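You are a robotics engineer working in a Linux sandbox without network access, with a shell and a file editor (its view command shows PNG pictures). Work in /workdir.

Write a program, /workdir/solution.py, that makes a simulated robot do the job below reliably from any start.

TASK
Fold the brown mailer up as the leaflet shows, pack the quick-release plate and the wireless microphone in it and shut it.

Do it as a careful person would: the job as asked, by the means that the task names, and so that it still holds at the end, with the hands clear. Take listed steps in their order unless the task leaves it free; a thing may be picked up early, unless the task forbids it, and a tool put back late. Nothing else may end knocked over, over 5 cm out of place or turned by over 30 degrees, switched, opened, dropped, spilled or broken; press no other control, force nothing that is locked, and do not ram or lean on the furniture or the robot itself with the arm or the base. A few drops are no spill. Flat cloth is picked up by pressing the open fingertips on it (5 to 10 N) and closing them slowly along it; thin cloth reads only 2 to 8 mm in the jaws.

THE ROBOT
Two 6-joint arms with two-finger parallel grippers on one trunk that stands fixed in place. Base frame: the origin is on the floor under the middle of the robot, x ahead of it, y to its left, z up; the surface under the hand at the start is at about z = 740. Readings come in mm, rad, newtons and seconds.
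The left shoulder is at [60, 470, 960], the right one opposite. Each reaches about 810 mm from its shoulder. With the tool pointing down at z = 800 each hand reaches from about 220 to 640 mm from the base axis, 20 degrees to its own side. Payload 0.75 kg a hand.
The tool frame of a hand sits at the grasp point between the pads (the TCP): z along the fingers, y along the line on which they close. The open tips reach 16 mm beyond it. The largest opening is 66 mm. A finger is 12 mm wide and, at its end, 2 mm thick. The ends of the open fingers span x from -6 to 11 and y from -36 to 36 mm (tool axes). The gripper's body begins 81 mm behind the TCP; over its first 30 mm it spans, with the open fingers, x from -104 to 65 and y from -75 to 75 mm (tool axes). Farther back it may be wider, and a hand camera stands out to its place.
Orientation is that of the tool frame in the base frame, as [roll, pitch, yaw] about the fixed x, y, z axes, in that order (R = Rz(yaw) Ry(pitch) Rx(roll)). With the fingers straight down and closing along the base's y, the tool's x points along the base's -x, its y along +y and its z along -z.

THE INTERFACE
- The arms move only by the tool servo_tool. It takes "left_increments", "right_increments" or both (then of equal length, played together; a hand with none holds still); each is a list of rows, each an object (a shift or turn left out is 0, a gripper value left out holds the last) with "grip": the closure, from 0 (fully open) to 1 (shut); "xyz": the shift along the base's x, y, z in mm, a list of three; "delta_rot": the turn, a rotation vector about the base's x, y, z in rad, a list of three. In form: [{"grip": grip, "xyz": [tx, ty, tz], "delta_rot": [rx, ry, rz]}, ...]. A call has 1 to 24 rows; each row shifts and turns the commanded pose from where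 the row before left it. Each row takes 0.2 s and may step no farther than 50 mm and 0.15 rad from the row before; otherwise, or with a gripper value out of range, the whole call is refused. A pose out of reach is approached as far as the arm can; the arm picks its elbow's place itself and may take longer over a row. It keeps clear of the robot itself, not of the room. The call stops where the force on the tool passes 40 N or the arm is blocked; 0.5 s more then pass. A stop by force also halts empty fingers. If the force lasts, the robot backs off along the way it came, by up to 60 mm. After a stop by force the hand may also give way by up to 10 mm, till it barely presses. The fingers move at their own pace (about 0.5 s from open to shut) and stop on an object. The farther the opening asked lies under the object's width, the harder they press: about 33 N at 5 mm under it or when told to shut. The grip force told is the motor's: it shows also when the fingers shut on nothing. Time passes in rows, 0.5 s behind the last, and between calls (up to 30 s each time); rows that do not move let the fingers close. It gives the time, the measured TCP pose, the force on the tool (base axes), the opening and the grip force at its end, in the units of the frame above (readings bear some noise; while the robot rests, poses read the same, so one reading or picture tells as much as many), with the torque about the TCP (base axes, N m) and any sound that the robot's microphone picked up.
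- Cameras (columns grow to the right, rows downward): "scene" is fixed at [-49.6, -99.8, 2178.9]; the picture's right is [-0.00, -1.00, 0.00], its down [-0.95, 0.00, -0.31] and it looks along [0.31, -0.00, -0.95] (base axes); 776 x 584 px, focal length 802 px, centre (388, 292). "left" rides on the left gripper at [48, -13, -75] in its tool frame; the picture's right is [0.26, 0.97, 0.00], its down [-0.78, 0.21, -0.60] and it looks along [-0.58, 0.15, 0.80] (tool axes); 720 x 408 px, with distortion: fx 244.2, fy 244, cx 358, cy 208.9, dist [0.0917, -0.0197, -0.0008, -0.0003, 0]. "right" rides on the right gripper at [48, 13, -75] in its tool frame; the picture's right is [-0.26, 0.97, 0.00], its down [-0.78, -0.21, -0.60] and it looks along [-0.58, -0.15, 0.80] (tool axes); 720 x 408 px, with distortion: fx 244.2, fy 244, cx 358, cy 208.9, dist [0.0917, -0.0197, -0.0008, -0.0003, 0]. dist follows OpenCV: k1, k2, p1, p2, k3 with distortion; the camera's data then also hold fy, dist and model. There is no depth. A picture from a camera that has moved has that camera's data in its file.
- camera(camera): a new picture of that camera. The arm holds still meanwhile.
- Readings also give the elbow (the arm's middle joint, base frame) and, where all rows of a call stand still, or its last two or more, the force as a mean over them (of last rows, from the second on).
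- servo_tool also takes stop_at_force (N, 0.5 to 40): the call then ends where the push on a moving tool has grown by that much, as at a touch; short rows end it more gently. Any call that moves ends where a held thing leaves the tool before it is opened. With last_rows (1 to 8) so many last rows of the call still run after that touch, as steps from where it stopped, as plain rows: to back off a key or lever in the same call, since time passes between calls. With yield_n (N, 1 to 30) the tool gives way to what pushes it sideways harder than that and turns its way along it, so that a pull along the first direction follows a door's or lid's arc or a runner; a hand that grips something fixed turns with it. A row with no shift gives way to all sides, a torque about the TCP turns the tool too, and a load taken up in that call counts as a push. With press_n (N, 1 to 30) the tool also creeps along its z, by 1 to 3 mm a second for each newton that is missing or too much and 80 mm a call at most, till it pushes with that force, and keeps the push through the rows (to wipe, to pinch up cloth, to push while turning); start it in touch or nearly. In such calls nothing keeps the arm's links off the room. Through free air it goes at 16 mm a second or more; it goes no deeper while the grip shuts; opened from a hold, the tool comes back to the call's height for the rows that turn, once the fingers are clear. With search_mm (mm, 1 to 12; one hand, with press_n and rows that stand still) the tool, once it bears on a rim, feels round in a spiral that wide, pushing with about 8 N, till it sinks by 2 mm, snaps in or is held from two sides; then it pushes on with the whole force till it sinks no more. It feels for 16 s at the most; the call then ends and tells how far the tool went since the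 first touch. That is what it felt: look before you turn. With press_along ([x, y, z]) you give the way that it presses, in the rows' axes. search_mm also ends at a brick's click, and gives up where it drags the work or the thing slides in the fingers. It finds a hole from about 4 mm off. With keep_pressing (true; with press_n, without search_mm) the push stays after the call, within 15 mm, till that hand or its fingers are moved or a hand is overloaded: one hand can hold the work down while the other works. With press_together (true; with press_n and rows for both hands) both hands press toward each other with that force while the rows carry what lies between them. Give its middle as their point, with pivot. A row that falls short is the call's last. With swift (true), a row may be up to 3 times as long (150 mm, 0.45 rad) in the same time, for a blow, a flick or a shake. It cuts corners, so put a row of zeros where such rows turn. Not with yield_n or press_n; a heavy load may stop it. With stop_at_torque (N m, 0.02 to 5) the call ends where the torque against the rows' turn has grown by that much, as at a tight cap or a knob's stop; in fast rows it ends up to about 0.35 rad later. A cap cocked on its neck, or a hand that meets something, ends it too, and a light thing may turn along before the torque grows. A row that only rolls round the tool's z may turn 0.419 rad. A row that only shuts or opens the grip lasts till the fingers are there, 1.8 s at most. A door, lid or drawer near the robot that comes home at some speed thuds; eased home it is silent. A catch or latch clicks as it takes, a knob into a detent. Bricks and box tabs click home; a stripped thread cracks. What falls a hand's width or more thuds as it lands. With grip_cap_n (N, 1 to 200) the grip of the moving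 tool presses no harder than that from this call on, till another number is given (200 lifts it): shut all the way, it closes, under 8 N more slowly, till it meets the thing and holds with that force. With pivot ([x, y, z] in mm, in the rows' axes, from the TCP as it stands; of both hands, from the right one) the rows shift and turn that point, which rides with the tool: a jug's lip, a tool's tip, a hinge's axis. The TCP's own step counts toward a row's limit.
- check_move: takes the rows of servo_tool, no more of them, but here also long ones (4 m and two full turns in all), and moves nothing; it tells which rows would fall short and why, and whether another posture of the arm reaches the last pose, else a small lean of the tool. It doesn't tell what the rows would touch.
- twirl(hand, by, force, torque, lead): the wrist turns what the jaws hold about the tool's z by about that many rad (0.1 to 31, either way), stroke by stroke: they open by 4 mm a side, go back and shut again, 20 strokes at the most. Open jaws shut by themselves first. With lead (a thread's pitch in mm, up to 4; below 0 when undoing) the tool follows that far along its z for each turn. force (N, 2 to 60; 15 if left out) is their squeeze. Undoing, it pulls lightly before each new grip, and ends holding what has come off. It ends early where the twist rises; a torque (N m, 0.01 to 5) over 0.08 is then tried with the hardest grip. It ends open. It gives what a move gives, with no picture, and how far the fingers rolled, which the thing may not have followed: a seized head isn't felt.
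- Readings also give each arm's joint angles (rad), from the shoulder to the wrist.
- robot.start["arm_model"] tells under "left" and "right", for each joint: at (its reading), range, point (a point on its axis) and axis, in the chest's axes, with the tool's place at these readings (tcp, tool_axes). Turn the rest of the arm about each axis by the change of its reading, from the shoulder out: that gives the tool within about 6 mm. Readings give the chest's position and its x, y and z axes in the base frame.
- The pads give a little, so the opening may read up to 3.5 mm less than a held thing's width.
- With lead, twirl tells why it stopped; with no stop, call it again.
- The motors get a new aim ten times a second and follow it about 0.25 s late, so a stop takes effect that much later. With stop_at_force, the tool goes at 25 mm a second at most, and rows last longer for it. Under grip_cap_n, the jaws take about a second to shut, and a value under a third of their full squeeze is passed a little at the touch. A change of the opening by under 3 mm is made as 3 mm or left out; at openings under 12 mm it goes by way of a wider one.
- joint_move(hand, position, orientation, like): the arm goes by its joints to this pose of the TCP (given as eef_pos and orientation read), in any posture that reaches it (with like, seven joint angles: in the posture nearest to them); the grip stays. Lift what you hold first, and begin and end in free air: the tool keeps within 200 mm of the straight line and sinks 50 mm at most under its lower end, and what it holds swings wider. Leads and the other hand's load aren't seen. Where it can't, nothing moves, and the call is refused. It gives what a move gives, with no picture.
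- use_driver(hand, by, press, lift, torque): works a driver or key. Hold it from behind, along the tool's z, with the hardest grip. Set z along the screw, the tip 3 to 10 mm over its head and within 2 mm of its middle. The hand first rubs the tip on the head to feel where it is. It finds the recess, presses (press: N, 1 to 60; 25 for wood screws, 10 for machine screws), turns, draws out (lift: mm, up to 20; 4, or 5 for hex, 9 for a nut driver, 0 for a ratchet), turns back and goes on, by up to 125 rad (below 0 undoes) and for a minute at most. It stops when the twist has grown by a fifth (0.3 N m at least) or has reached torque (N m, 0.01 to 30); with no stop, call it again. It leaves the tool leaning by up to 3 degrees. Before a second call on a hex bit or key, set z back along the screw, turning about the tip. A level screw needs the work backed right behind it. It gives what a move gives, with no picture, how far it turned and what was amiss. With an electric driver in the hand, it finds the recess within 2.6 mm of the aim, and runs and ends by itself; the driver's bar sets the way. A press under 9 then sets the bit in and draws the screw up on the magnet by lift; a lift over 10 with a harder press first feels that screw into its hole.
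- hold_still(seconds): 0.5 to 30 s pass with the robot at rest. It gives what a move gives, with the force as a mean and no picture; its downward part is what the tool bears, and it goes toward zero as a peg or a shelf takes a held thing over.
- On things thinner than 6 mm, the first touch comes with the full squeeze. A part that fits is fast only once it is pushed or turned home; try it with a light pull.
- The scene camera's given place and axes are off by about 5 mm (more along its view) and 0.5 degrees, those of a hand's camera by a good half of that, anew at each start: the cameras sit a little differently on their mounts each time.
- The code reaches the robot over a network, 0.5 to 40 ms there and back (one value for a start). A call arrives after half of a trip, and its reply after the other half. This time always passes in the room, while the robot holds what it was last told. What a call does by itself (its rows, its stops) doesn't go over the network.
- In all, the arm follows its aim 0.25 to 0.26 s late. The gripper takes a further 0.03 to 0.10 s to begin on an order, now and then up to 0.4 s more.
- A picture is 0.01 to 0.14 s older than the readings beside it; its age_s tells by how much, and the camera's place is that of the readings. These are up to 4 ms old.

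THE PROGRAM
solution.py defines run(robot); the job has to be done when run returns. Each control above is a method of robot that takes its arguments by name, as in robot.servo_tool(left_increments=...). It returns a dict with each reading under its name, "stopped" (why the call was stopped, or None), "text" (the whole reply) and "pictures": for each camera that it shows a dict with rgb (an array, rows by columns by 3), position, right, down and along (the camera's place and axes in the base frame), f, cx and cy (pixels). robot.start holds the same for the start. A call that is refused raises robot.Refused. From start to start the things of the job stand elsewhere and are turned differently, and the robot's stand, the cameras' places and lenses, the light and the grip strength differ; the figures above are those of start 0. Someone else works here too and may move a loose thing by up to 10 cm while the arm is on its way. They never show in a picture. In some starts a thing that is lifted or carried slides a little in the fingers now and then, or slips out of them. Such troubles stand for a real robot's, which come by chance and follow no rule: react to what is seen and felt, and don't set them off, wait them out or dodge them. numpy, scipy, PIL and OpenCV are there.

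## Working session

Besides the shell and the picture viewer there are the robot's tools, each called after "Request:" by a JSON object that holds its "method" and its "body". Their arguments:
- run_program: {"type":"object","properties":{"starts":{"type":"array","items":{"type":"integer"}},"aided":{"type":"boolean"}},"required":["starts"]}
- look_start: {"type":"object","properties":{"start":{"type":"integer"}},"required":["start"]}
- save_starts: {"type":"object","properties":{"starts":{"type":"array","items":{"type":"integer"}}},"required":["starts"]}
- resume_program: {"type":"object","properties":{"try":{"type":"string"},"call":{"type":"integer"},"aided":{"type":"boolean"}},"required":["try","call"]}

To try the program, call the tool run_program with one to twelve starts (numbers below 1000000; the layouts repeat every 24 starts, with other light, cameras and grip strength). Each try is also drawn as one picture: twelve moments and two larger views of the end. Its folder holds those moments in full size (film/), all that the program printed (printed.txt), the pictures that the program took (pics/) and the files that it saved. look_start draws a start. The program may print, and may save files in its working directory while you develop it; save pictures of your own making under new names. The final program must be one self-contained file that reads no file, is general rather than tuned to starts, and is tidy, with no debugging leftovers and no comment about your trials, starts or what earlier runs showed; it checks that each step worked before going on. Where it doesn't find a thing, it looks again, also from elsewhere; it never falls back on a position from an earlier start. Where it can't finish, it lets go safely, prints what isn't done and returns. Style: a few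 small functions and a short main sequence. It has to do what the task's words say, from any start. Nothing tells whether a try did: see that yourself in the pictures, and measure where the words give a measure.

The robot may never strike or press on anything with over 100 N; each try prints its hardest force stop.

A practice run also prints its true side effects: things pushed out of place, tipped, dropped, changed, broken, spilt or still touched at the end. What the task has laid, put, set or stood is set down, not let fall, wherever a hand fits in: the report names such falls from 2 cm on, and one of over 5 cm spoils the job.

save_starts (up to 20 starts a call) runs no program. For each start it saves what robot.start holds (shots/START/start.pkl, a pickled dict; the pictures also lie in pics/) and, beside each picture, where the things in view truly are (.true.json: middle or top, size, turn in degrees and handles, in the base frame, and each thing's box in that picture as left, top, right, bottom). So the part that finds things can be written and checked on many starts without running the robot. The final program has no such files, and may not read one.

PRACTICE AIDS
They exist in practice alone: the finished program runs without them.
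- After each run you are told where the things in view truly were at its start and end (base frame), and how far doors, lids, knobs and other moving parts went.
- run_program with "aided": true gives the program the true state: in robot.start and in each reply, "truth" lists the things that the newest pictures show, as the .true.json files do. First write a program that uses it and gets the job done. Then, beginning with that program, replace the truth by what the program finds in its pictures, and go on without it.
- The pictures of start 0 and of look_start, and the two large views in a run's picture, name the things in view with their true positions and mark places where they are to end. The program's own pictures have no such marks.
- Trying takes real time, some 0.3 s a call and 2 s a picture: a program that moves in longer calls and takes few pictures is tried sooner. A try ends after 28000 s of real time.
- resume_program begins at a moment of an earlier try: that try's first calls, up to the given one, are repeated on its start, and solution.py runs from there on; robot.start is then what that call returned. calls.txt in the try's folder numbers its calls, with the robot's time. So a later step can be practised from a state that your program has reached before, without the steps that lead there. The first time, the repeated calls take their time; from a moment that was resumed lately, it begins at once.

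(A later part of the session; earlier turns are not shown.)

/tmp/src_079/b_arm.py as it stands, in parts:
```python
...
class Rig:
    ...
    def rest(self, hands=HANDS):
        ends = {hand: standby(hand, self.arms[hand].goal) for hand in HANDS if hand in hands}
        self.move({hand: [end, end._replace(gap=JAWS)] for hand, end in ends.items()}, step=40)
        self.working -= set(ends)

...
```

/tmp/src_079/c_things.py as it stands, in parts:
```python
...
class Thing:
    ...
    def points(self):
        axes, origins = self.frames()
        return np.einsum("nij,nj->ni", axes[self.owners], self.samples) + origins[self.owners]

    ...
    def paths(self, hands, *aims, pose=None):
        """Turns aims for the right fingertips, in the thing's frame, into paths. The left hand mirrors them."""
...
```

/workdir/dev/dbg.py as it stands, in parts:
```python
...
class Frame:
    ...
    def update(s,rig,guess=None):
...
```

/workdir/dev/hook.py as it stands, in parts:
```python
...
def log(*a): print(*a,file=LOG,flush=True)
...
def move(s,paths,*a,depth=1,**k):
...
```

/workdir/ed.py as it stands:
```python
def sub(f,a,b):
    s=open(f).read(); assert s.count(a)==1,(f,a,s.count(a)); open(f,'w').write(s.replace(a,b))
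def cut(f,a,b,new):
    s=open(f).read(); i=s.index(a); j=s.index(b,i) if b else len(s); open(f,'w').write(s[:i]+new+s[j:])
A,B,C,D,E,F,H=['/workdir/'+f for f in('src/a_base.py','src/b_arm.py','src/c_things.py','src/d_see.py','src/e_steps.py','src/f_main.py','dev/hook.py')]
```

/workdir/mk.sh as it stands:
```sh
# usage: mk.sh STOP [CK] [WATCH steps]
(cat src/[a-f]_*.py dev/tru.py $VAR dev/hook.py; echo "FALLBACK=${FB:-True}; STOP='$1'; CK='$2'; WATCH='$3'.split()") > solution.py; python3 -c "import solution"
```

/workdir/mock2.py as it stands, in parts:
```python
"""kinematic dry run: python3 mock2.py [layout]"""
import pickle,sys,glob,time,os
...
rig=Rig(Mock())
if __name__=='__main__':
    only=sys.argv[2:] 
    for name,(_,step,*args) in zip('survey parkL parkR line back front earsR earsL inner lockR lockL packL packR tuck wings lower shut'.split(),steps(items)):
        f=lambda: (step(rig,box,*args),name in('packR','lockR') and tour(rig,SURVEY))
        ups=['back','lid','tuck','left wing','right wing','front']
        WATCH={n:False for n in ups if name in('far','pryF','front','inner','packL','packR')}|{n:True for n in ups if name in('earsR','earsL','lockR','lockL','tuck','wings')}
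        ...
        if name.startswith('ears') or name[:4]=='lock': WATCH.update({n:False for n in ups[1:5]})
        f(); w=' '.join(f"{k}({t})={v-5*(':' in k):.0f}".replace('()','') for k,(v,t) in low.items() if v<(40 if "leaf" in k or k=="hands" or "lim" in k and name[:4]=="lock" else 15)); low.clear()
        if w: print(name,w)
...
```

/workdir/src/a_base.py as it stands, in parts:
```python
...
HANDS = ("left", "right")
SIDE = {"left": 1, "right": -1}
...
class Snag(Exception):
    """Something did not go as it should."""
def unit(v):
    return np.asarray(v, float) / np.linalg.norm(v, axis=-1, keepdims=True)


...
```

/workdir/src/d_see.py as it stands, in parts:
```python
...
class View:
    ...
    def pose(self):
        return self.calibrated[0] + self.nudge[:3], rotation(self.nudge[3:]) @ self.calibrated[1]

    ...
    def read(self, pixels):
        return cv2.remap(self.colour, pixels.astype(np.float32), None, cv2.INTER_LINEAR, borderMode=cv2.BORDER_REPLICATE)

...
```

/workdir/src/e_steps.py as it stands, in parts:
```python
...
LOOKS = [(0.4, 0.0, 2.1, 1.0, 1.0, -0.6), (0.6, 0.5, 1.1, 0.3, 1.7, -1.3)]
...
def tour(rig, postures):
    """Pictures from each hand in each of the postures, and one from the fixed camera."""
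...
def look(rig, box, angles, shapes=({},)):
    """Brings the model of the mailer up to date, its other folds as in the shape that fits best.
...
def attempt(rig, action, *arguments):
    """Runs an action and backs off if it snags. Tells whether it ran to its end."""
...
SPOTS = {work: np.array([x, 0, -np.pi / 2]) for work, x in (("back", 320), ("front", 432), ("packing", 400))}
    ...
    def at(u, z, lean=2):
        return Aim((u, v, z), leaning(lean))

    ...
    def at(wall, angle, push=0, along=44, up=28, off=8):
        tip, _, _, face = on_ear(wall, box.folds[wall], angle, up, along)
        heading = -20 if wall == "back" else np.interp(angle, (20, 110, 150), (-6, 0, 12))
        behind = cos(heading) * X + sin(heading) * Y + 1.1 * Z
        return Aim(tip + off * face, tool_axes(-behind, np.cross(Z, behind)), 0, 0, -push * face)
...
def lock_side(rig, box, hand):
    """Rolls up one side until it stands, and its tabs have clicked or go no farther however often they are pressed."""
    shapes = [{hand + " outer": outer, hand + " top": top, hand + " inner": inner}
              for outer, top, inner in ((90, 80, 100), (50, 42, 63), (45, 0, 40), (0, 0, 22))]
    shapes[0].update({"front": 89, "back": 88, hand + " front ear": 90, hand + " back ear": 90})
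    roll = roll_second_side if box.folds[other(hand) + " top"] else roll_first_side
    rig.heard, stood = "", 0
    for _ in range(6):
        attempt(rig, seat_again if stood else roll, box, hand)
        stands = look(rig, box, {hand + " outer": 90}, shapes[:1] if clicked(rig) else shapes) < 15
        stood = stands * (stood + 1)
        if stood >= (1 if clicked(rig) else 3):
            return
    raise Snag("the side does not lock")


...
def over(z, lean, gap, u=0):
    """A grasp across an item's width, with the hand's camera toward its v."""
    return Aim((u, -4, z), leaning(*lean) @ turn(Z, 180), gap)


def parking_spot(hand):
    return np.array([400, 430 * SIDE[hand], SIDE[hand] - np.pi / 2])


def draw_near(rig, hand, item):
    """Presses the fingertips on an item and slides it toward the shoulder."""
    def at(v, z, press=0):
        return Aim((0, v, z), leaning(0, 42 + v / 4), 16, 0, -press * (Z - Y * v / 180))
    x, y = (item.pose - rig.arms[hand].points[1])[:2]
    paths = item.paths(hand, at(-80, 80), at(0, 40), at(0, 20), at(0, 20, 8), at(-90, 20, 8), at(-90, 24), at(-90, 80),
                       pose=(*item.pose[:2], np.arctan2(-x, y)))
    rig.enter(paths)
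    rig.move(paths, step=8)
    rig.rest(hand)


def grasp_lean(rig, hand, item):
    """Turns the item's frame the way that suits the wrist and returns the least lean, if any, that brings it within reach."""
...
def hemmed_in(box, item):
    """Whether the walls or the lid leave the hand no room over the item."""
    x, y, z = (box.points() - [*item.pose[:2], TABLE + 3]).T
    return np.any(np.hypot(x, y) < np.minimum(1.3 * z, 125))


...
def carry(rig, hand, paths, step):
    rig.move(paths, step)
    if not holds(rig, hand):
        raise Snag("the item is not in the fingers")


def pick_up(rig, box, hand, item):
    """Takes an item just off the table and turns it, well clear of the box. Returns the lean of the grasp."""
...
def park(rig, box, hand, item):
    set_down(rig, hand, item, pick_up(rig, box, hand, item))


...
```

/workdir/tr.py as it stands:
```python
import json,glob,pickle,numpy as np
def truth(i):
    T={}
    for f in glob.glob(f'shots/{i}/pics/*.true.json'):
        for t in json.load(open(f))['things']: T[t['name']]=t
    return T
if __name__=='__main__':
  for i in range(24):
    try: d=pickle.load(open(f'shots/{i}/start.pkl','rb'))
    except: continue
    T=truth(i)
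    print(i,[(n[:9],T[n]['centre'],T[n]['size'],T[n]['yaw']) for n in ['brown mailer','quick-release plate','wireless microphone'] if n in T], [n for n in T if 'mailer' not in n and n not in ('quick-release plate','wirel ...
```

```bash
cd /workdir; export OMP_NUM_THREADS=1 OPENBLAS_NUM_THREADS=1; cat > mock5.py <<'E'
import sys; sys.argv=sys.argv[:1]
src=open('mock2.py').read(); exec(src[:src.index("if __name__")])
rig.rest(); tour(rig,LOOKS); low.clear()
def up():
    box.folds.update(front=89,back=90,lid=0)
    for h in HANDS: box.folds.update({h+' outer':90,h+' top':80,h+' inner':100,h+' front ear':90,h+' back ear':90})
def rep(name):
    print(name,' '.join(f"{k}({t})={v-5*(':' in k):.0f}".replace('()','') for k,(v,t) in low.items() if v<(40 if "leaf" in k or k=="hands" else 15))); low.clear()
up()
WATCH={n:False for n in ['back','lid','tuck','left wing','right wing','front']}
for p in ((337,94,-125),(337,-94,-55),(450,60,-70),(450,-60,-120),(350,0,-130),(400,80,-90),(300,30,-60)):
    box.pose[:]=*p[:2],np.radians(p[2]); attempt(rig,slide_box,box,SPOTS['packing']); rep(p)
WATCH.update({h+' outer':False for h in HANDS})
for hand in HANDS:
  for y in (128,160,190,215,240):
    for yaw in (0,.8,1.6,2.4):
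        box.pose[:]=SPOTS['packing']; it=items[hand]; it.pose[:]=410,y*SIDE[hand],yaw; n=0
        while hemmed_in(box,it):
            grasp_lean(rig,hand,it); draw_near(rig,hand,it); it.pose[:2]+=80*unit(rig.arms[hand].points[1][:2]-it.pose[:2]); n+=1
        if n and yaw==0: rep(f'draw {hand} {y} {n}')
        low.clear(); park(rig,box,hand,it); rep(f'park {hand} {y} {yaw}')
E
python3 mock5.py; python3 mock2.py 13
```

```text
(337, 94, -125) platr=7 J5l=9 l:front(a3)=3 r:right wing(b3)=-4 r:tuck(rail)=9 r:front(a3)=-10 hands(l.rail/rail)=39
(337, -94, -55) platl=7 J5r=9 r:front(b3)=3 l:left wing(a3)=-4 l:tuck(rail)=9 l:front(b3)=-10 hands(r.rail/rail)=39
(450, 60, -70) l:front(a3)=10 l:left wing(dummy)=10 r:right wing(dummy)=0 r:front(b3)=10 r:lid(dummy)=6 r:tuck(dummy)=6 hands(r.rail/rail)=40
(450, -60, -120) l:front(a3)=10 l:left wing(dummy)=-4 r:right wing(b1)=9 l:lid(dummy)=3 r:front(b3)=10 l:tuck(dummy)=3 hands(r.rail/rail)=40
(350, 0, -130) platr=12 l:front(a3)=10 l:left wing(dummy)=9 r:lid(b3)=1 r:tuck(rail)=-4 r:right wing(b3)=-6 r:front(a3)=-6 hands(l.rail/rail)=39
(400, 80, -90) l:front(a3)=10 r:front(b3)=10
(300, 30, -60) platl=-17 l:lid(a2)=3 l:tuck(rail)=-9 l:left wing(a3)=-6 r:front(b3)=1 l:front(a3)=-7 hands(r.rail/rail)=40
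draw left 128 2 J5l=0
park left 128 0 
park left 128 0.8 
park left 128 1.6 
park left 128 2.4 
draw left 160 1 J5l=1
park left 160 0 
park left 160 0.8 l:left wing(dummy)=2
park left 160 1.6 
park left 160 2.4 
draw left 190 1 J5l=0
park left 190 0 
park left 190 0.8 
park left 190 1.6 
park left 190 2.4 
draw left 215 1 J5l=0
park left 215 0 
park left 215 0.8 
park left 215 1.6 
park left 215 2.4 
draw left 240 1 J5l=0
park left 240 0 
park left 240 0.8 
park left 240 1.6 
park left 240 2.4 
draw right 128 2 J5r=0
park right 128 0 
park right 128 0.8 platr=12
park right 128 1.6 
park right 128 2.4 
draw right 160 1 J5r=1
park right 160 0 
park right 160 0.8 
park right 160 1.6 
park right 160 2.4 r:right wing(dummy)=8
draw right 190 1 J5r=0
park right 190 0 
park right 190 0.8 
park right 190 1.6 
park right 190 2.4 
draw right 215 1 J5r=0
park right 215 0 
park right 215 0.8 
park right 215 1.6 
park right 215 2.4 
draw right 240 1 J5r=0
park right 240 0 
park right 240 0.8 
park right 240 1.6 
park right 240 2.4 
survey leafr(14.b0@[ 618. -286.  969.])=31
parkR leafr(14.a1@[ 493. -320.  754.])=8
back lowl=6 lowr=6 leafr(14.dummy@[ 519. -238.  825.])=22
front lowl=6 lowr=6 leafr(14.rail@[ 471. -230.  777.])=33 l:lid(rail)=-4 l:left wing(dummy)=-20 r:lid(rail)=-4 r:right wing(dummy)=-20 hands(r.rail/rail)=40
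earsR leafr(14.rail@[ 537. -259.  808.])=-1 hands(l.a1/a0)=33 r:right wing(rail)=0
earsL hands(r.b1/b0)=33 l:left wing(rail)=0
lockR liml(J2)=39 limr(J5)=40 leafr(14.b0@[ 618. -286.  969.])=31
lockL hands(l.rail/rail)=30
packR leafr(14.b0@[ 618. -286.  969.])=31
wings leafr(14.rail@[ 536. -229.  862.])=30 hands(r.rail/rail)=32
lower leafr(14.rail@[ 551. -231.  872.])=24
shut liml(J2)=10
time 748 calls 411 pics 159
```

```bash
cd /workdir; export OMP_NUM_THREADS=1 OPENBLAS_NUM_THREADS=1; python3 - <<'E'
from ed import *
sub(E,"slides it toward the shoulder.","slides it toward the parking spot.")
sub(E,"    x, y = (item.pose - rig.arms[hand].points[1])[:2]\n","    x, y, _ = item.pose - parking_spot(hand)\n")
sub(E,"np.minimum(1.3 * z, 125)","np.minimum(1.3 * z, 135)")
sub('mock5.py',"unit(rig.arms[hand].points[1][:2]-it.pose[:2])","unit(parking_spot(hand)[:2]-it.pose[:2])")
sub('mock5.py',"for p in ((337","for p in () and ((337")
open('mock5.py','a').write('''
box.folds=dict.fromkeys(box.folds,0.)
for hand,p in (('left',(720,190)),('left',(740,300)),('left',(700,60)),('right',(700,-150)),('right',(730,-330))):
    it=items[hand]; it.pose[:]=*p,0; print(grasp_lean(rig,hand,it)); attempt(rig,draw_near,hand,it); rep(p)
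''')
E
python3 mock5.py | grep -v "^park.* $"
```

```text
draw left 128 2 
draw left 160 2 
draw left 190 1 
draw left 215 1 
draw left 240 1 
draw right 128 2 
park right 128 0 leafr(14.a0@[ 443. -277.  745.])=39
park right 128 1.6 leafr(14.dummy@[ 529. -259.  849.])=30
draw right 160 2 
park right 160 1.6 leafr(14.dummy@[ 529. -291.  849.])=33
draw right 190 1 
park right 190 0 leafr(14.a0@[ 445. -259.  745.])=36
park right 190 1.6 leafr(14.dummy@[ 531. -241.  849.])=27
park right 190 2.4 leafr(14.a1@[ 450. -287.  754.])=40
draw right 215 1 
park right 215 0 leafr(14.a0@[ 444. -284.  745.])=39
park right 215 1.6 leafr(14.dummy@[ 531. -266.  849.])=29
draw right 240 1 
park right 240 1.6 leafr(14.dummy@[ 531. -291.  849.])=31
None
(720, 190) liml(J2)=6
None
(740, 300) 
None
(700, 60) liml(J2)=0 elbl=1 IKl=-206
None
(700, -150) limr(J2)=6 leafr(14.rail@[ 647. -302.  854.])=-58
None
(730, -330) leafr(14.a3@[ 698. -375.  781.])=-135
```

```bash
cd /workdir; export OMP_NUM_THREADS=1 OPENBLAS_NUM_THREADS=1; cp dev/var.py dev/var_roll.py; cat > dev/var.py <<'E'
import os,random
CASES=[(None,190,None),(150,None,(340,80,-120)),(None,125,None),(60,105,None),(None,50,(440,-60,-65)),(120,5,None),(None,160,None),(None,None,(350,-70,-110)),(100,None,None),(None,75,None),(20,140,None),(None,None,None)]
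def slot():
    for k in range(12):
        try: os.mkdir('/workdir/v/slots/%d'%k); return k
        except FileExistsError: pass
        except Exception: break
    return random.SystemRandom().randrange(12)
VS={}
_lay_in=lay_in
def lay_in(rig,box,hand,item):
    u=VS.pop(hand,None)
    if u is None: return _lay_in(rig,box,hand,item)
    lean=pick_up(rig,box,hand,item); at=lambda *st,gap=33: box.paths(hand,*(over(z,lean,gap,u) for u,z in st))
    carry(rig,hand,at((240,19),(190,95),(u,95)),30); rig.move(at((u,95),(u,95),gap=60)); log('  FORCED drop at',u); raise Snag('forced drop')
_shift_item=shift_item
def shift_item(rig,box,action,items,hand):
    if action is pack and hand=='left':
        VS['left'],VS['right'],VS['box']=c=CASES[slot()]; log('  CASE',c); print('CASE',c)
    if action is pack and hand=='right' and VS['box']:
        x,y,a=VS['box']; attempt(rig,slide_box,box,np.array([x,y,np.radians(a)])); box.pose[:]=SPOTS['packing']; look(rig,box,{})
    _shift_item(rig,box,action,items,hand)
E
mkdir -p v/slots; VAR=dev/var.py FB=False sh mk.sh "" "" "" && python3 smoke.py 0 1 && python3 smoke.py 0.01 2; rm -rf v/slots/*
```

```text
   ! 514  click, click
  pack 1.00 
   ! 522  click, click
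   ! 532  click, click
   ! 541  click, click
   ! 551  click, click
   ! 560  click, click
   ! 567  click, click
   ! 579  click, click
   ! 586  click, click
   ! 595  click, click
END call 600 t 443
CASE (None, 190, None)
Backing off: forced drop
calls 443
   ! 540  click, click
  pack 1.00 
   ! 548  click, click
   ! 558  click, click
   ! 567  click, click
   ! 577  click, click
   ! 586  click, click
   ! 593  click, click
   ! 605  click, click
   ! 612  click, click
   ! 621  click, click
END call 626 t 464
Backing off: force
CASE (150, None, (340, 80, -120))
Backing off: forced drop
calls 464
```

Request:
{"method": "run_program", "body": {"starts": [170,171,172,173,174,175,176,177,178,179,180,181], "aided": true}}

```text
start 170: the program ran to its end; ended at 1083 s after 688 calls; force stops 0; side effects: none; picture: runs/080_start170/film.png
truly, at the start (base frame, mm): brown mailer middle [321.0, -17.0, 741.0], turned -107.0 degrees; quick-release plate middle [441.0, 317.0, 748.0], turned -82.0 degrees; brown mailer inside top [325.0, -18.0, 743.0], turned -107.0 degrees; wireless microphone middle [457.0, -281.0, 749.0], turned 89.0 degrees; brown mailer left outer wall middle [360.0, 107.0, 741.0], turned to 0.0 degrees (shut 90.0, open 0.0); brown mailer left wall top middle [371.0, 141.0, 741.0], turned to 0.0 degrees (shut 90.0, open 0.0); brown mailer left front ear middle [271.0, 128.0, 741.0], turned to -0.0 degrees (shut 90.0, open 0.0); brown mailer left inner wall middle [381.0, 173.0, 741.0], turned to 0.0 degrees (shut 90.0, open 0.0); brown mailer right back ear middle [372.0, -161.0, 741.0], turned to 0.0 degrees (shut 90.0, open 0.0); brown mailer right wall top middle [272.0, -174.0, 741.0], turned to 0.0 degrees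 (shut 90.0, open 0.0); brown mailer left back ear middle [445.0, 73.0, 741.0], turned to 0.0 degrees (shut 90.0, open 0.0); brown mailer right lid wing middle [465.0, -178.0, 741.0], turned to 0.0 degrees (shut 90.0, open 0.0); brown mailer right outer wall middle [282.0, -141.0, 741.0], turned to 0.0 degrees (shut 90.0, open 0.0); brown mailer right inner wall middle [261.0, -207.0, 741.0], turned to 0.0 degrees (shut 90.0, open 0.0); brown mailer front wall middle [233.0, 11.0, 741.0], turned to 0.0 degrees (shut 90.0, open 0.0); brown mailer back wall middle [410.0, -45.0, 741.0], turned to -0.0 degrees (shut 90.0, open 0.0)
truly, at the end (base frame, mm): brown mailer right wall top middle [352.0, -96.0, 805.0], turned to 80.7 degrees (shut 90.0, open 0.0); brown mailer left wall top middle [350.0, 94.0, 805.0], turned to 80.1 degrees (shut 90.0, open 0.0); brown mailer right outer wall middle [352.0, -100.0, 773.0], turned to 89.6 degrees (shut 90.0, open 0.0); brown mailer left outer wall middle [350.0, 97.0, 773.0], turned to 89.6 degrees (shut 90.0, open 0.0); brown mailer right inner wall middle [352.0, -93.0, 775.0], turned to 98.6 degrees (shut 90.0, open 0.0); brown mailer right lid wing middle [353.0, -89.0, 779.0], turned to 89.1 degrees (shut 90.0, open 0.0); brown mailer left inner wall middle [350.0, 90.0, 775.0], turned to 99.2 degrees (shut 90.0, open 0.0); brown mailer left lid wing middle [351.0, 86.0, 779.0], turned to 89.1 degrees (shut 90.0, open 0.0); brown mailer lid middle [352.0, -1.0, 802.0], turned to 91.5 degrees (shut 90.0, open 0.0); brown mailer tuck flap middle [292.0, -2.0, 772.0], turned to 88.1 degrees (shut 90.0, open 0.0); brown mailer front wall middle [289.0, -2.0, 773.0], turned to 89.2 degrees (shut 90.0, open 0.0); brown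 mailer back wall middle [412.0, -1.0, 773.0], turned to 90.7 degrees (shut 90.0, open 0.0); leaflet middle [727.0, -352.0, 873.0], turned -91.0 degrees
truly, parts that move: brown mailer left outer wall turns from 90 (shut) to 0 (open) degrees: 0 at the start, -0.1 to 90.4 on the way, 89.6 at the end; brown mailer left wall top turns from 90 (shut) to 0 (open) degrees: 0 at the start, 0 to 98.3 on the way, 80.1 at the end; brown mailer left front ear turns from 90 (shut) to 0 (open) degrees: -0 at the start, -16.2 to 169.8 on the way, 89.5 at the end; brown mailer left inner wall turns from 90 (shut) to 0 (open) degrees: 0 at the start, 0 to 107.6 on the way, 99.2 at the end; brown mailer right back ear turns from 90 (shut) to 0 (open) degrees: 0 at the start, -17 to 165.2 on the way, 89.5 at the end; brown mailer right wall top turns from 90 (shut) to 0 (open) degrees: 0 at the start, 0 to 98.2 on the way, 80.7 at the end; brown mailer left back ear turns from 90 (shut) to 0 (open) degrees: 0 at the start, -16.8 to 166.6 on the way, 89.6 at the end; brown mailer right lid wing turns from 90 (shut) to 0 (open) degrees: 0 at the start, 0 to 104 on the way, 89.1 at the end
CASE (None, 125, None)
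Backing off: forced drop
Backing off: the microphone lay where it could not be grasped
Backing off: the microphone lay where it could not be grasped

start 171: the program ran to its end; ended at 1056 s after 672 calls; force stops 0; side effects: none; picture: runs/080_start171/film.png
truly, at the start (base frame, mm): brown mailer middle [323.0, -104.0, 741.0], turned -87.0 degrees; quick-release plate middle [510.0, 250.0, 748.0], turned -156.0 degrees; brown mailer inside top [327.0, -104.0, 743.0], turned -87.0 degrees; wireless microphone middle [474.0, -288.0, 749.0], turned -93.0 degrees; brown mailer right back ear middle [421.0, -221.0, 741.0], turned to 0.0 degrees (shut 90.0, open 0.0); brown mailer right wall top middle [331.0, -268.0, 741.0], turned to 0.0 degrees (shut 90.0, open 0.0); brown mailer right inner wall middle [333.0, -303.0, 741.0], turned to 0.0 degrees (shut 90.0, open 0.0); brown mailer right outer wall middle [330.0, -234.0, 741.0], turned to 0.0 degrees (shut 90.0, open 0.0); brown mailer right lid wing middle [514.0, -204.0, 741.0], turned to 0.0 degrees (shut 90.0, open 0.0); brown mailer left inner wall middle [312.0, 95.0, 741.0], turned to 0.0 degrees (shut 90.0, open 0.0); brown mailer left wall top middle [314.0, 61.0, 741.0], turned to 0.0 degrees (shut 90.0, open 0.0); brown mailer left outer wall middle [316.0, 26.0, 741.0], turned to 0.0 degrees (shut 90.0, open 0.0); brown mailer right front ear middle [238.0, -231.0, 741.0], turned to -0.0 degrees (shut 90.0, open 0.0); brown mailer left back ear middle [408.0, 23.0, 741.0], turned to 0.0 degrees (shut 90.0, open 0.0); brown mailer back wall middle [416.0, -99.0, 741.0], turned to -0.0 degrees (shut 90.0, open 0.0); brown mailer left front ear middle [224.0, 13.0, 741.0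], turned to -0.0 degrees (shut 90.0, open 0.0)
truly, at the end (base frame, mm): brown mailer middle [368.0, -4.0, 741.0], turned -90.0 degrees; brown mailer right wall top middle [367.0, -99.0, 805.0], turned to 80.3 degrees (shut 90.0, open 0.0); brown mailer right outer wall middle [367.0, -102.0, 773.0], turned to 89.6 degrees (shut 90.0, open 0.0); brown mailer right inner wall middle [367.0, -95.0, 775.0], turned to 98.9 degrees (shut 90.0, open 0.0); brown mailer right lid wing middle [368.0, -91.0, 779.0], turned to 89.1 degrees (shut 90.0, open 0.0); brown mailer left wall top middle [369.0, 91.0, 805.0], turned to 80.8 degrees (shut 90.0, open 0.0); brown mailer left outer wall middle [369.0, 95.0, 773.0], turned to 89.6 degrees (shut 90.0, open 0.0); brown mailer left inner wall middle [369.0, 88.0, 775.0], turned to 98.5 degrees (shut 90.0, open 0.0); brown mailer left lid wing middle [369.0, 84.0, 779.0], turned to 89.1 degrees (shut 90.0, open 0.0); brown mailer lid middle [369.0, -4.0, 802.0], turned to 91.5 degrees (shut 90.0, open 0.0); brown mailer front wall middle [306.0, -3.0, 773.0], turned to 89.3 degrees (shut 90.0, open 0.0); brown mailer tuck flap middle [309.0, -3.0, 772.0], turned to 88.1 degrees (shut 90.0, open 0.0); leaflet middle [701.0, -414.0, 873.0], turned -96.0 degrees; brown mailer back wall middle [429.0, -4.0, 773.0], turned to 90.7 degrees (shut 90.0, open 0.0)
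truly, parts that move: brown mailer right back ear turns from 90 (shut) to 0 (open) degrees: 0 at the start, -17.4 to 163.3 on the way, 89.6 at the end; brown mailer right wall top turns from 90 (shut) to 0 (open) degrees: 0 at the start, 0 to 92.8 on the way, 80.3 at the end; brown mailer right inner wall turns from 90 (shut) to 0 (open) degrees: 0 at the start, 0 to 110.4 on the way, 98.9 at the end; brown mailer right outer wall turns from 90 (shut) to 0 (open) degrees: 0 at the start, -0.3 to 94.8 on the way, 89.6 at the end; brown mailer right lid wing turns from 90 (shut) to 0 (open) degrees: 0 at the start, -0.4 to 104.6 on the way, 89.1 at the end; brown mailer left inner wall turns from 90 (shut) to 0 (open) degrees: 0 at the start, -0.2 to 109 on the way, 98.5 at the end; brown mailer left wall top turns from 90 (shut) to 0 (open) degrees: 0 at the start, -0.1 to 98.2 on the way, 80.8 at the end; brown mailer left outer wall turns from 90 (shut) to 0 (open) degrees: 0 at the start, 0 to 90.4 on the way, 89.6 at the end
CASE (100, None, None)
Backing off: forced drop
Backing off: the quick-release plate lay where it could not be grasped

start 172: the program ran to its end; ended at 1014 s after 644 calls; force stops 0; side effects: none; picture: runs/080_start172/film.png
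truly, at the start (base frame, mm): brown mailer middle [281.0, -4.0, 741.0], turned -73.0 degrees; quick-release plate middle [632.0, 256.0, 748.0], turned 3.0 degrees; brown mailer inside top [285.0, -3.0, 743.0], turned -73.0 degrees; wireless microphone middle [381.0, -326.0, 749.0], turned -113.0 degrees; brown mailer right outer wall middle [319.0, -129.0, 741.0], turned to 0.0 degrees (shut 90.0, open 0.0); brown mailer right wall top middle [329.0, -162.0, 741.0], turned to 0.0 degrees (shut 90.0, open 0.0); brown mailer right inner wall middle [338.0, -195.0, 741.0], turned to 0.0 degrees (shut 90.0, open 0.0); brown mailer right front ear middle [228.0, -148.0, 741.0], turned to -0.0 degrees (shut 90.0, open 0.0); brown mailer right back ear middle [404.0, -95.0, 741.0], turned to 0.0 degrees (shut 90.0, open 0.0); brown mailer front wall middle [193.0, -31.0, 741.0], turned to 0.0 degrees (shut 90.0, open 0.0); brown mailer back wall middle [371.0, 22.0, 741.0], turned to -0.0 degrees (shut 90.0, open 0.0); brown mailer right lid wing middle [491.0, -57.0, 741.0], turned to 0.0 degrees (shut 90.0, open 0.0); brown mailer lid middle [458.0, 48.0, 741.0], turned to -0.0 degrees (shut 90.0, open 0.0); folded teal t-shirt middle [329.0, 1009.0, 771.0], turned -89.0 degrees; brown mailer left outer wall middle [244.0, 120.0, 741.0], turned to 0.0 degrees (shut 90.0, open 0.0); brown mailer left front ear middle [159.0, 87.0, 741.0], turned to -0.0 degrees (shut 90.0, open 0.0)
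truly, at the end (base frame, mm): brown mailer middle [359.0, 1.0, 741.0], turned -90.0 degrees; brown mailer left wall top middle [359.0, 96.0, 805.0], turned to 80.4 degrees (shut 90.0, open 0.0); brown mailer right wall top middle [358.0, -94.0, 805.0], turned to 80.8 degrees (shut 90.0, open 0.0); brown mailer left outer wall middle [359.0, 99.0, 773.0], turned to 89.6 degrees (shut 90.0, open 0.0); brown mailer right outer wall middle [358.0, -98.0, 773.0], turned to 89.6 degrees (shut 90.0, open 0.0); brown mailer left inner wall middle [359.0, 92.0, 775.0], turned to 98.8 degrees (shut 90.0, open 0.0); brown mailer right inner wall middle [358.0, -91.0, 775.0], turned to 98.4 degrees (shut 90.0, open 0.0); brown mailer left lid wing middle [360.0, 88.0, 779.0], turned to 89.1 degrees (shut 90.0, open 0.0); brown mailer right lid wing middle [359.0, -87.0, 779.0], turned to 89.1 degrees (shut 90.0, open 0.0); brown mailer lid middle [360.0, 1.0, 802.0], turned to 91.5 degrees (shut 90.0, open 0.0); brown mailer front wall middle [297.0, 1.0, 773.0], turned to 89.3 degrees (shut 90.0, open 0.0); brown mailer tuck flap middle [300.0, 1.0, 772.0], turned to 88.1 degrees (shut 90.0, open 0.0); brown mailer back wall middle [420.0, 0.0, 773.0], turned to 90.7 degrees (shut 90.0, open 0.0); leaflet middle [731.0, -397.0, 873.0], turned -92.0 degrees
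truly, parts that move: brown mailer right outer wall turns from 90 (shut) to 0 (open) degrees: 0 at the start, 0 to 93.7 on the way, 89.6 at the end; brown mailer right wall top turns from 90 (shut) to 0 (open) degrees: 0 at the start, 0 to 98.1 on the way, 80.8 at the end; brown mailer right inner wall turns from 90 (shut) to 0 (open) degrees: 0 at the start, -0.1 to 110 on the way, 98.4 at the end; brown mailer right front ear turns from 90 (shut) to 0 (open) degrees: -0 at the start, -16.4 to 169.4 on the way, 89.5 at the end; brown mailer right back ear turns from 90 (shut) to 0 (open) degrees: 0 at the start, -16.6 to 168.5 on the way, 89.5 at the end; brown mailer front wall turns from 90 (shut) to 0 (open) degrees: 0 at the start, 0 to 139.4 on the way, 89.3 at the end; brown mailer back wall turns from 90 (shut) to 0 (open) degrees: -0 at the start, -0.3 to 138.8 on the way, 90.7 at the end; brown mailer right lid wing turns from 90 (shut) to 0 (open) degrees: 0 at the start, 0 to 104.3 on the way, 89.1 at the end
CASE (None, 190, None)
Backing off: forced drop
Backing off: the microphone lay where it could not be grasped

start 173: the program ran to its end; ended at 1181 s after 862 calls; force stops 0; side effects: return mic was dropped, not set down; wireless microphone was let fall 9 cm into its place; picture: runs/080_start173/film.png
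truly, at the start (base frame, mm): brown mailer middle [357.0, 32.0, 741.0], turned -96.0 degrees; quick-release plate middle [603.0, 224.0, 748.0], turned 65.0 degrees; brown mailer inside top [361.0, 32.0, 743.0], turned -96.0 degrees; wireless microphone middle [421.0, -226.0, 749.0], turned 139.0 degrees; brown mailer right outer wall middle [343.0, -97.0, 741.0], turned to 0.0 degrees (shut 90.0, open 0.0); brown mailer right wall top middle [340.0, -132.0, 741.0], turned to 0.0 degrees (shut 90.0, open 0.0); brown mailer right inner wall middle [336.0, -166.0, 741.0], turned to 0.0 degrees (shut 90.0, open 0.0); brown mailer right front ear middle [253.0, -80.0, 741.0], turned to -0.0 degrees (shut 90.0, open 0.0); brown mailer right back ear middle [435.0, -99.0, 741.0], turned to 0.0 degrees (shut 90.0, open 0.0); brown mailer front wall middle [265.0, 42.0, 741.0], turned to 0.0 degrees (shut 90.0, open 0.0); brown mailer back wall middle [450.0, 22.0, 741.0], turned to -0.0 degrees (shut 90.0, open 0.0); brown mailer right lid wing middle [530.0, -97.0, 741.0], turned to 0.0 degrees (shut 90.0, open 0.0); brown mailer lid middle [540.0, 12.0, 741.0], turned to -0.0 degrees (shut 90.0, open 0.0); brown mailer left outer wall middle [371.0, 161.0, 741.0], turned to 0.0 degrees (shut 90.0, open 0.0); brown mailer left front ear middle [279.0, 163.0, 741.0], turned to -0.0 degrees (shut 90.0, open 0.0); brown mailer left back ear middle [461.0, 144.0, 741.0], turned to 0.0 degrees (shut 90.0, open 0.0)
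truly, at the end (base frame, mm): brown mailer middle [393.0, -7.0, 741.0], turned -88.0 degrees; quick-release plate middle [389.0, 28.0, 751.0], turned -89.0 degrees; brown mailer inside top [397.0, -7.0, 743.0], turned -88.0 degrees; wireless microphone middle [392.0, -47.0, 752.0], turned 90.0 degrees; brown mailer right wall top middle [396.0, -102.0, 805.0], turned to 80.4 degrees (shut 90.0, open 0.0); brown mailer right front ear middle [362.0, -104.0, 772.0], turned to 89.5 degrees (shut 90.0, open 0.0); brown mailer right lid wing middle [460.0, -116.0, 865.0], turned to 0.8 degrees (shut 90.0, open 0.0); brown mailer right outer wall middle [396.0, -106.0, 773.0], turned to 89.6 degrees (shut 90.0, open 0.0); brown mailer left lid wing middle [453.0, 105.0, 865.0], turned to 0.2 degrees (shut 90.0, open 0.0); brown mailer left wall top middle [390.0, 88.0, 805.0], turned to 79.7 degrees (shut 90.0, open 0.0); brown mailer right inner wall middle [396.0, -99.0, 775.0], turned to 98.8 degrees (shut 90.0, open 0.0); brown mailer left outer wall middle [389.0, 91.0, 773.0], turned to 89.6 degrees (shut 90.0, open 0.0); brown mailer right back ear middle [430.0, -101.0, 772.0], turned to 89.5 degrees (shut 90.0, open 0.0); brown mailer left inner wall middle [390.0, 84.0, 775.0], turned to 99.5 degrees (shut 90.0, open 0.0); brown mailer front wall middle [331.0, -9.0, 773.0], turned to 89.1 degrees (shut 90.0, open 0.0); brown mailer lid middle [457.0, -5.0, 864.0], turned to -0.6 degrees (shut 90.0, open 0.0)
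truly, parts that move: brown mailer right outer wall turns from 90 (shut) to 0 (open) degrees: 0 at the start, -0.1 to 94.6 on the way, 89.6 at the end; brown mailer right wall top turns from 90 (shut) to 0 (open) degrees: 0 at the start, -0.1 to 98.1 on the way, 80.4 at the end; brown mailer right inner wall turns from 90 (shut) to 0 (open) degrees: 0 at the start, 0 to 108.4 on the way, 98.8 at the end; brown mailer right front ear turns from 90 (shut) to 0 (open) degrees: -0 at the start, -16.8 to 169.6 on the way, 89.5 at the end; brown mailer right back ear turns from 90 (shut) to 0 (open) degrees: 0 at the start, -16.9 to 163.1 on the way, 89.5 at the end; brown mailer front wall turns from 90 (shut) to 0 (open) degrees: 0 at the start, -1.1 to 139.8 on the way, 89.1 at the end; brown mailer back wall turns from 90 (shut) to 0 (open) degrees: -0 at the start, -0.3 to 138.4 on the way, 89.2 at the end; brown mailer right lid wing turns from 90 (shut) to 0 (open) degrees: 0 at the start, 0 to 1 on the way, 0.8 at the end
Backing off: the item is not in the fingers
CASE (None, 75, None)
Backing off: forced drop
Backing off: the microphone is not where it should be
Backing off: the microphone is not where it should be
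Backing off: the microphone is not where it should be
Backing off: the microphone is not where it should be
Backing off: the microphone is not where it should be
Backing off: the microphone is not where it should be
Backing off: the microphone is not where it should be
FAIL packR the microphone keeps getting away

start 174: the program ran to its end; ended at 1045 s after 639 calls; force stops 0; side effects: return mic was dropped, not set down; wireless microphone was let fall 8 cm into its place; picture: runs/080_start174/film.png
truly, at the start (base frame, mm): brown mailer middle [397.0, 168.0, 741.0], turned -79.0 degrees; quick-release plate middle [612.0, 410.0, 748.0], turned 121.0 degrees; brown mailer inside top [401.0, 169.0, 743.0], turned -79.0 degrees; wireless microphone middle [491.0, -298.0, 749.0], turned 47.0 degrees; brown mailer left back ear middle [464.0, 306.0, 741.0], turned to 0.0 degrees (shut 90.0, open 0.0); brown mailer left wall top middle [365.0, 330.0, 741.0], turned to 0.0 degrees (shut 90.0, open 0.0); brown mailer left inner wall middle [359.0, 364.0, 741.0], turned to 0.0 degrees (shut 90.0, open 0.0); brown mailer right front ear middle [331.0, 30.0, 741.0], turned to -0.0 degrees (shut 90.0, open 0.0); brown mailer left outer wall middle [372.0, 296.0, 741.0], turned to 0.0 degrees (shut 90.0, open 0.0); brown mailer left lid wing middle [558.0, 313.0, 741.0], turned to 0.0 degrees (shut 90.0, open 0.0); brown mailer right wall top middle [429.0, 7.0, 741.0], turned to 0.0 degrees (shut 90.0, open 0.0); brown mailer right inner wall middle [436.0, -27.0, 741.0], turned to 0.0 degrees (shut 90.0, open 0.0); brown mailer right outer wall middle [423.0, 41.0, 741.0], turned to 0.0 degrees (shut 90.0, open 0.0); brown mailer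 back wall middle [489.0, 186.0, 741.0], turned to -0.0 degrees (shut 90.0, open 0.0); brown mailer left front ear middle [284.0, 271.0, 741.0], turned to -0.0 degrees (shut 90.0, open 0.0); brown mailer front wall middle [306.0, 150.0, 741.0], turned to 0.0 degrees (shut 90.0, open 0.0)
truly, at the end (base frame, mm): brown mailer middle [360.0, 1.0, 741.0], turned -91.0 degrees; brown mailer right wall top middle [359.0, -94.0, 805.0], turned to 82.4 degrees (shut 90.0, open 0.0); brown mailer left wall top middle [362.0, 97.0, 805.0], turned to 81.5 degrees (shut 90.0, open 0.0); brown mailer right outer wall middle [359.0, -97.0, 773.0], turned to 89.6 degrees (shut 90.0, open 0.0); brown mailer left outer wall middle [362.0, 100.0, 773.0], turned to 89.6 degrees (shut 90.0, open 0.0); brown mailer right inner wall middle [359.0, -90.0, 774.0], turned to 96.9 degrees (shut 90.0, open 0.0); brown mailer right lid wing middle [359.0, -86.0, 779.0], turned to 89.1 degrees (shut 90.0, open 0.0); brown mailer left inner wall middle [362.0, 93.0, 775.0], turned to 97.8 degrees (shut 90.0, open 0.0); brown mailer left lid wing middle [362.0, 89.0, 779.0], turned to 89.1 degrees (shut 90.0, open 0.0); brown mailer lid middle [361.0, 1.0, 802.0], turned to 91.2 degrees (shut 90.0, open 0.0); brown mailer front wall middle [298.0, 2.0, 773.0], turned to 89.2 degrees (shut 90.0, open 0.0); brown mailer tuck flap middle [301.0, 2.0, 772.0], turned to 88.4 degrees (shut 90.0, open 0.0); brown mailer back wall middle [421.0, 0.0, 773.0], turned to 91.0 degrees (shut 90.0, open 0.0); leaflet middle [747.0, -301.0, 873.0], turned -81.0 degrees
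truly, parts that move: brown mailer left back ear turns from 90 (shut) to 0 (open) degrees: 0 at the start, -16.9 to 165.1 on the way, 89.6 at the end; brown mailer left wall top turns from 90 (shut) to 0 (open) degrees: 0 at the start, 0 to 99.1 on the way, 81.5 at the end; brown mailer left inner wall turns from 90 (shut) to 0 (open) degrees: 0 at the start, 0 to 110.6 on the way, 97.8 at the end; brown mailer right front ear turns from 90 (shut) to 0 (open) degrees: -0 at the start, -16.4 to 172 on the way, 89.5 at the end; brown mailer left outer wall turns from 90 (shut) to 0 (open) degrees: 0 at the start, -0.2 to 90.4 on the way, 89.6 at the end; brown mailer left lid wing turns from 90 (shut) to 0 (open) degrees: 0 at the start, 0 to 104.4 on the way, 89.1 at the end; brown mailer right wall top turns from 90 (shut) to 0 (open) degrees: 0 at the start, 0 to 98.2 on the way, 82.4 at the end; brown mailer right inner wall turns from 90 (shut) to 0 (open) degrees: 0 at the start, 0 to 107.3 on the way, 96.9 at the end
CASE (None, 50, (440, -60, -65))
Backing off: forced drop

start 175: the program ran to its end; ended at 944 s after 634 calls; force stops 0; side effects: none; picture: runs/080_start175/film.png
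truly, at the start (base frame, mm): brown mailer middle [300.0, -24.0, 741.0], turned -102.0 degrees; quick-release plate middle [489.0, 365.0, 748.0], turned -31.0 degrees; brown mailer inside top [304.0, -25.0, 743.0], turned -102.0 degrees; wireless microphone middle [382.0, -278.0, 749.0], turned 32.0 degrees; brown mailer left outer wall middle [327.0, 103.0, 741.0], turned to 0.0 degrees (shut 90.0, open 0.0); brown mailer left wall top middle [335.0, 137.0, 741.0], turned to 0.0 degrees (shut 90.0, open 0.0); brown mailer left inner wall middle [342.0, 170.0, 741.0], turned to 0.0 degrees (shut 90.0, open 0.0); brown mailer left back ear middle [415.0, 76.0, 741.0], turned to 0.0 degrees (shut 90.0, open 0.0); brown mailer left front ear middle [236.0, 115.0, 741.0], turned to -0.0 degrees (shut 90.0, open 0.0); brown mailer right outer wall middle [272.0, -151.0, 741.0], turned to 0.0 degrees (shut 90.0, open 0.0); brown mailer right back ear middle [364.0, -163.0, 741.0], turned to 0.0 degrees (shut 90.0, open 0.0); brown mailer right wall top middle [265.0, -186.0, 741.0], turned to 0.0 degrees (shut 90.0, open 0.0); brown mailer right inner wall middle [258.0, -219.0, 741.0], turned to 0.0 degrees (shut 90.0, open 0.0); brown mailer back wall middle [391.0, -44.0, 741.0], turned to -0.0 degrees (shut 90.0, open 0.0); brown mailer right front ear middle [184.0, -125.0, 741.0], turned to -0.0 degrees (shut 90.0, open 0.0); brown mailer front wall middle [209.0, -5.0, 741.0], turned to 0.0 degrees (shut 90.0, open 0.0)
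truly, at the end (base frame, mm): brown mailer middle [338.0, 75.0, 741.0], turned -116.0 degrees; quick-release plate middle [350.0, 109.0, 751.0], turned 64.0 degrees; brown mailer inside top [341.0, 73.0, 743.0], turned -116.0 degrees; wireless microphone middle [395.0, -429.0, 749.0], turned 32.0 degrees; brown mailer left wall top middle [379.0, 160.0, 805.0], turned to 81.6 degrees (shut 90.0, open 0.0); brown mailer left outer wall middle [380.0, 163.0, 773.0], turned to 89.6 degrees (shut 90.0, open 0.0); brown mailer left inner wall middle [377.0, 157.0, 774.0], turned to 97.6 degrees (shut 90.0, open 0.0); brown mailer left lid wing middle [443.0, 147.0, 865.0], turned to 0.4 degrees (shut 90.0, open 0.0); brown mailer front wall middle [282.0, 101.0, 773.0], turned to 89.6 degrees (shut 90.0, open 0.0); brown mailer right lid wing middle [347.0, -53.0, 865.0], turned to -1.0 degrees (shut 90.0, open 0.0); brown mailer lid middle [395.0, 47.0, 864.0], turned to -1.5 degrees (shut 90.0, open 0.0); brown mailer tuck flap middle [397.0, 46.0, 952.0], turned to 0.0 degrees (shut 90.0, open 0.0); brown mailer back wall middle [393.0, 48.0, 773.0], turned to 89.8 degrees (shut 90.0, open 0.0); brown mailer right outer wall middle [295.0, -14.0, 773.0], turned to 89.6 degrees (shut 90.0, open 0.0); leaflet middle [677.0, -273.0, 873.0], turned -106.0 degrees; brown mailer right inner wall middle [298.0, -8.0, 775.0], turned to 99.0 degrees (shut 90.0, open 0.0)
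truly, parts that move: brown mailer left outer wall turns from 90 (shut) to 0 (open) degrees: 0 at the start, -0.1 to 90.4 on the way, 89.6 at the end; brown mailer left wall top turns from 90 (shut) to 0 (open) degrees: 0 at the start, 0 to 98.4 on the way, 81.6 at the end; brown mailer left inner wall turns from 90 (shut) to 0 (open) degrees: 0 at the start, 0 to 110.7 on the way, 97.6 at the end; brown mailer left back ear turns from 90 (shut) to 0 (open) degrees: 0 at the start, -17.8 to 167.4 on the way, 89.5 at the end; brown mailer left front ear turns from 90 (shut) to 0 (open) degrees: -0 at the start, -16.4 to 169.8 on the way, 89.5 at the end; brown mailer right outer wall turns from 90 (shut) to 0 (open) degrees: 0 at the start, -0.4 to 92.2 on the way, 89.6 at the end; brown mailer right back ear turns from 90 (shut) to 0 (open) degrees: 0 at the start, -16.3 to 165.7 on the way, 89.6 at the end; brown mailer right wall top turns from 90 (shut) to 0 (open) degrees: 0 at the start, 0 to 97.7 on the way, 80.2 at the end
CASE (150, None, (340, 80, -120))
Backing off: forced drop
Backing off: the quick-release plate lay where it could not be grasped
Backing off: the quick-release plate lay where it could not be grasped
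FAIL packR the mailer is not to be seen

start 176: the program ran to its end; ended at 993 s after 608 calls; force stops 0; side effects: none; picture: runs/080_start176/film.png
truly, at the start (base frame, mm): brown mailer middle [442.0, -37.0, 741.0], turned 134.0 degrees; quick-release plate middle [502.0, 281.0, 748.0], turned 161.0 degrees; brown mailer inside top [440.0, -40.0, 743.0], turned 134.0 degrees; wireless microphone middle [451.0, -497.0, 749.0], turned -141.0 degrees; brown mailer right inner wall middle [304.0, 106.0, 741.0], turned to 0.0 degrees (shut 90.0, open 0.0); brown mailer right wall top middle [328.0, 82.0, 741.0], turned to 0.0 degrees (shut 90.0, open 0.0); brown mailer right outer wall middle [352.0, 57.0, 741.0], turned to 0.0 degrees (shut 90.0, open 0.0); brown mailer right back ear middle [291.0, -13.0, 741.0], turned to 0.0 degrees (shut 90.0, open 0.0); brown mailer lid middle [310.0, -165.0, 741.0], turned to -0.0 degrees (shut 90.0, open 0.0); brown mailer right front ear middle [423.0, 115.0, 741.0], turned to -0.0 degrees (shut 90.0, open 0.0); brown mailer back wall middle [375.0, -102.0, 741.0], turned to -0.0 degrees (shut 90.0, open 0.0); brown mailer tuck flap middle [247.0, -226.0, 741.0], turned to -0.0 degrees (shut 90.0, open 0.0); brown mailer left lid wing middle [386.0, -245.0, 741.0], turned to 0.0 degrees (shut 90.0, open 0.0); brown mailer right lid wing middle [232.0, -87.0, 741.0], turned to 0.0 degrees (shut 90.0, open 0.0); brown mailer left back ear middle [462.0, -189.0, 741.0], turned to 0.0 degrees (shut 90.0, open 0.0); brown mailer front wall middle [509.0, 28.0, 741.0], turned to 0.0 degrees (shut 90.0, open 0.0)
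truly, at the end (base frame, mm): brown mailer left wall top middle [368.0, 97.0, 805.0], turned to 79.7 degrees (shut 90.0, open 0.0); brown mailer right wall top middle [362.0, -93.0, 805.0], turned to 81.1 degrees (shut 90.0, open 0.0); brown mailer left outer wall middle [368.0, 100.0, 773.0], turned to 89.6 degrees (shut 90.0, open 0.0); brown mailer right outer wall middle [362.0, -97.0, 773.0], turned to 89.6 degrees (shut 90.0, open 0.0); brown mailer left inner wall middle [368.0, 93.0, 775.0], turned to 99.6 degrees (shut 90.0, open 0.0); brown mailer right inner wall middle [362.0, -90.0, 775.0], turned to 98.2 degrees (shut 90.0, open 0.0); brown mailer left lid wing middle [368.0, 89.0, 779.0], turned to 89.1 degrees (shut 90.0, open 0.0); brown mailer lid middle [365.0, 2.0, 802.0], turned to 91.2 degrees (shut 90.0, open 0.0); brown mailer front wall middle [303.0, 4.0, 773.0], turned to 89.2 degrees (shut 90.0, open 0.0); brown mailer back wall middle [426.0, 0.0, 773.0], turned to 91.0 degrees (shut 90.0, open 0.0); leaflet middle [714.0, -486.0, 873.0], turned -93.0 degrees
truly, parts that move: brown mailer right inner wall turns from 90 (shut) to 0 (open) degrees: 0 at the start, 0 to 108.4 on the way, 98.2 at the end; brown mailer right wall top turns from 90 (shut) to 0 (open) degrees: 0 at the start, 0 to 98.1 on the way, 81.1 at the end; brown mailer right outer wall turns from 90 (shut) to 0 (open) degrees: 0 at the start, -0.1 to 92.7 on the way, 89.6 at the end; brown mailer right back ear turns from 90 (shut) to 0 (open) degrees: 0 at the start, -17.3 to 164.9 on the way, 89.6 at the end; brown mailer lid turns from 90 (shut) to 0 (open) degrees: -0 at the start, -1.2 to 91.2 on the way, 91.2 at the end; brown mailer right front ear turns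 from 90 (shut) to 0 (open) degrees: -0 at the start, -16.2 to 172 on the way, 89.5 at the end; brown mailer back wall turns from 90 (shut) to 0 (open) degrees: -0 at the start, -0.3 to 138.7 on the way, 91 at the end; brown mailer tuck flap turns from 90 (shut) to 0 (open) degrees: -0 at the start, -0.1 to 115.7 on the way, 88.4 at the end
CASE (None, None, None)

start 177: the program ran to its end; ended at 1047 s after 661 calls; force stops 0; side effects: none; picture: runs/080_start177/film.png
truly, at the start (base frame, mm): brown mailer middle [364.0, -14.0, 741.0], turned -54.0 degrees; quick-release plate middle [484.0, 354.0, 748.0], turned -145.0 degrees; brown mailer inside top [367.0, -12.0, 743.0], turned -54.0 degrees; wireless microphone middle [557.0, -250.0, 749.0], turned -14.0 degrees; brown mailer right front ear middle [360.0, -167.0, 741.0], turned to -0.0 degrees (shut 90.0, open 0.0); brown mailer right outer wall middle [439.0, -120.0, 741.0], turned to 0.0 degrees (shut 90.0, open 0.0); brown mailer right wall top middle [460.0, -148.0, 741.0], turned to 0.0 degrees (shut 90.0, open 0.0); brown mailer right inner wall middle [480.0, -176.0, 741.0], turned to 0.0 degrees (shut 90.0, open 0.0); brown mailer front wall middle [288.0, -68.0, 741.0], turned to 0.0 degrees (shut 90.0, open 0.0); brown mailer right back ear middle [510.0, -60.0, 741.0], turned to 0.0 degrees (shut 90.0, open 0.0); brown mailer left back ear middle [367.0, 139.0, 741.0], turned to 0.0 degrees (shut 90.0, open 0.0); brown mailer left outer wall middle [288.0, 92.0, 741.0], turned to 0.0 degrees (shut 90.0, open 0.0); brown mailer left wall top middle [268.0, 120.0, 741.0], turned to 0.0 degrees (shut 90.0, open 0.0); brown mailer left inner wall middle [248.0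, 148.0, 741.0], turned to 0.0 degrees (shut 90.0, open 0.0); brown mailer back wall middle [439.0, 40.0, 741.0], turned to -0.0 degrees (shut 90.0, open 0.0); brown mailer left lid wing middle [450.0, 184.0, 741.0], turned to 0.0 degrees (shut 90.0, open 0.0)
truly, at the end (base frame, mm): brown mailer right wall top middle [354.0, -98.0, 805.0], turned to 81.0 degrees (shut 90.0, open 0.0); brown mailer left wall top middle [352.0, 93.0, 805.0], turned to 79.6 degrees (shut 90.0, open 0.0); brown mailer right outer wall middle [354.0, -101.0, 773.0], turned to 89.6 degrees (shut 90.0, open 0.0); brown mailer left outer wall middle [352.0, 96.0, 773.0], turned to 89.7 degrees (shut 90.0, open 0.0); brown mailer right inner wall middle [354.0, -94.0, 775.0], turned to 98.2 degrees (shut 90.0, open 0.0); brown mailer right lid wing middle [355.0, -90.0, 779.0], turned to 89.1 degrees (shut 90.0, open 0.0); brown mailer left inner wall middle [352.0, 89.0, 775.0], turned to 99.7 degrees (shut 90.0, open 0.0); brown mailer left lid wing middle [353.0, 85.0, 779.0], turned to 89.1 degrees (shut 90.0, open 0.0); brown mailer lid middle [354.0, -2.0, 802.0], turned to 91.5 degrees (shut 90.0, open 0.0); brown mailer front wall middle [291.0, -3.0, 773.0], turned to 89.3 degrees (shut 90.0, open 0.0); brown mailer tuck flap middle [294.0, -3.0, 772.0], turned to 88.1 degrees (shut 90.0, open 0.0); brown mailer back wall middle [414.0, -2.0, 773.0], turned to 90.7 degrees (shut 90.0, open 0.0); leaflet middle [770.0, -340.0, 873.0], turned -101.0 degrees
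truly, parts that move: brown mailer right front ear turns from 90 (shut) to 0 (open) degrees: -0 at the start, -17.2 to 170.7 on the way, 89.5 at the end; brown mailer right outer wall turns from 90 (shut) to 0 (open) degrees: 0 at the start, -0.1 to 95.3 on the way, 89.6 at the end; brown mailer right wall top turns from 90 (shut) to 0 (open) degrees: 0 at the start, 0 to 98.2 on the way, 81 at the end; brown mailer right inner wall turns from 90 (shut) to 0 (open) degrees: 0 at the start, 0 to 108.9 on the way, 98.2 at the end; brown mailer front wall turns from 90 (shut) to 0 (open) degrees: 0 at the start, 0 to 139.7 on the way, 89.3 at the end; brown mailer right back ear turns from 90 (shut) to 0 (open) degrees: 0 at the start, -17.5 to 166.3 on the way, 89.5 at the end; brown mailer left back ear turns from 90 (shut) to 0 (open) degrees: 0 at the start, -16.4 to 165.5 on the way, 89.6 at the end; brown mailer left outer wall turns from 90 (shut) to 0 (open) degrees: 0 at the start, -0.1 to 90.4 on the way, 89.7 at the end
Backing off: the item is not in the fingers
CASE (None, None, (350, -70, -110))

start 178: the program ran to its end; ended at 1219 s after 807 calls; force stops 0; side effects: return plate was dropped, not set down; quick-release plate was let fall 8 cm into its place; picture: runs/080_start178/film.png
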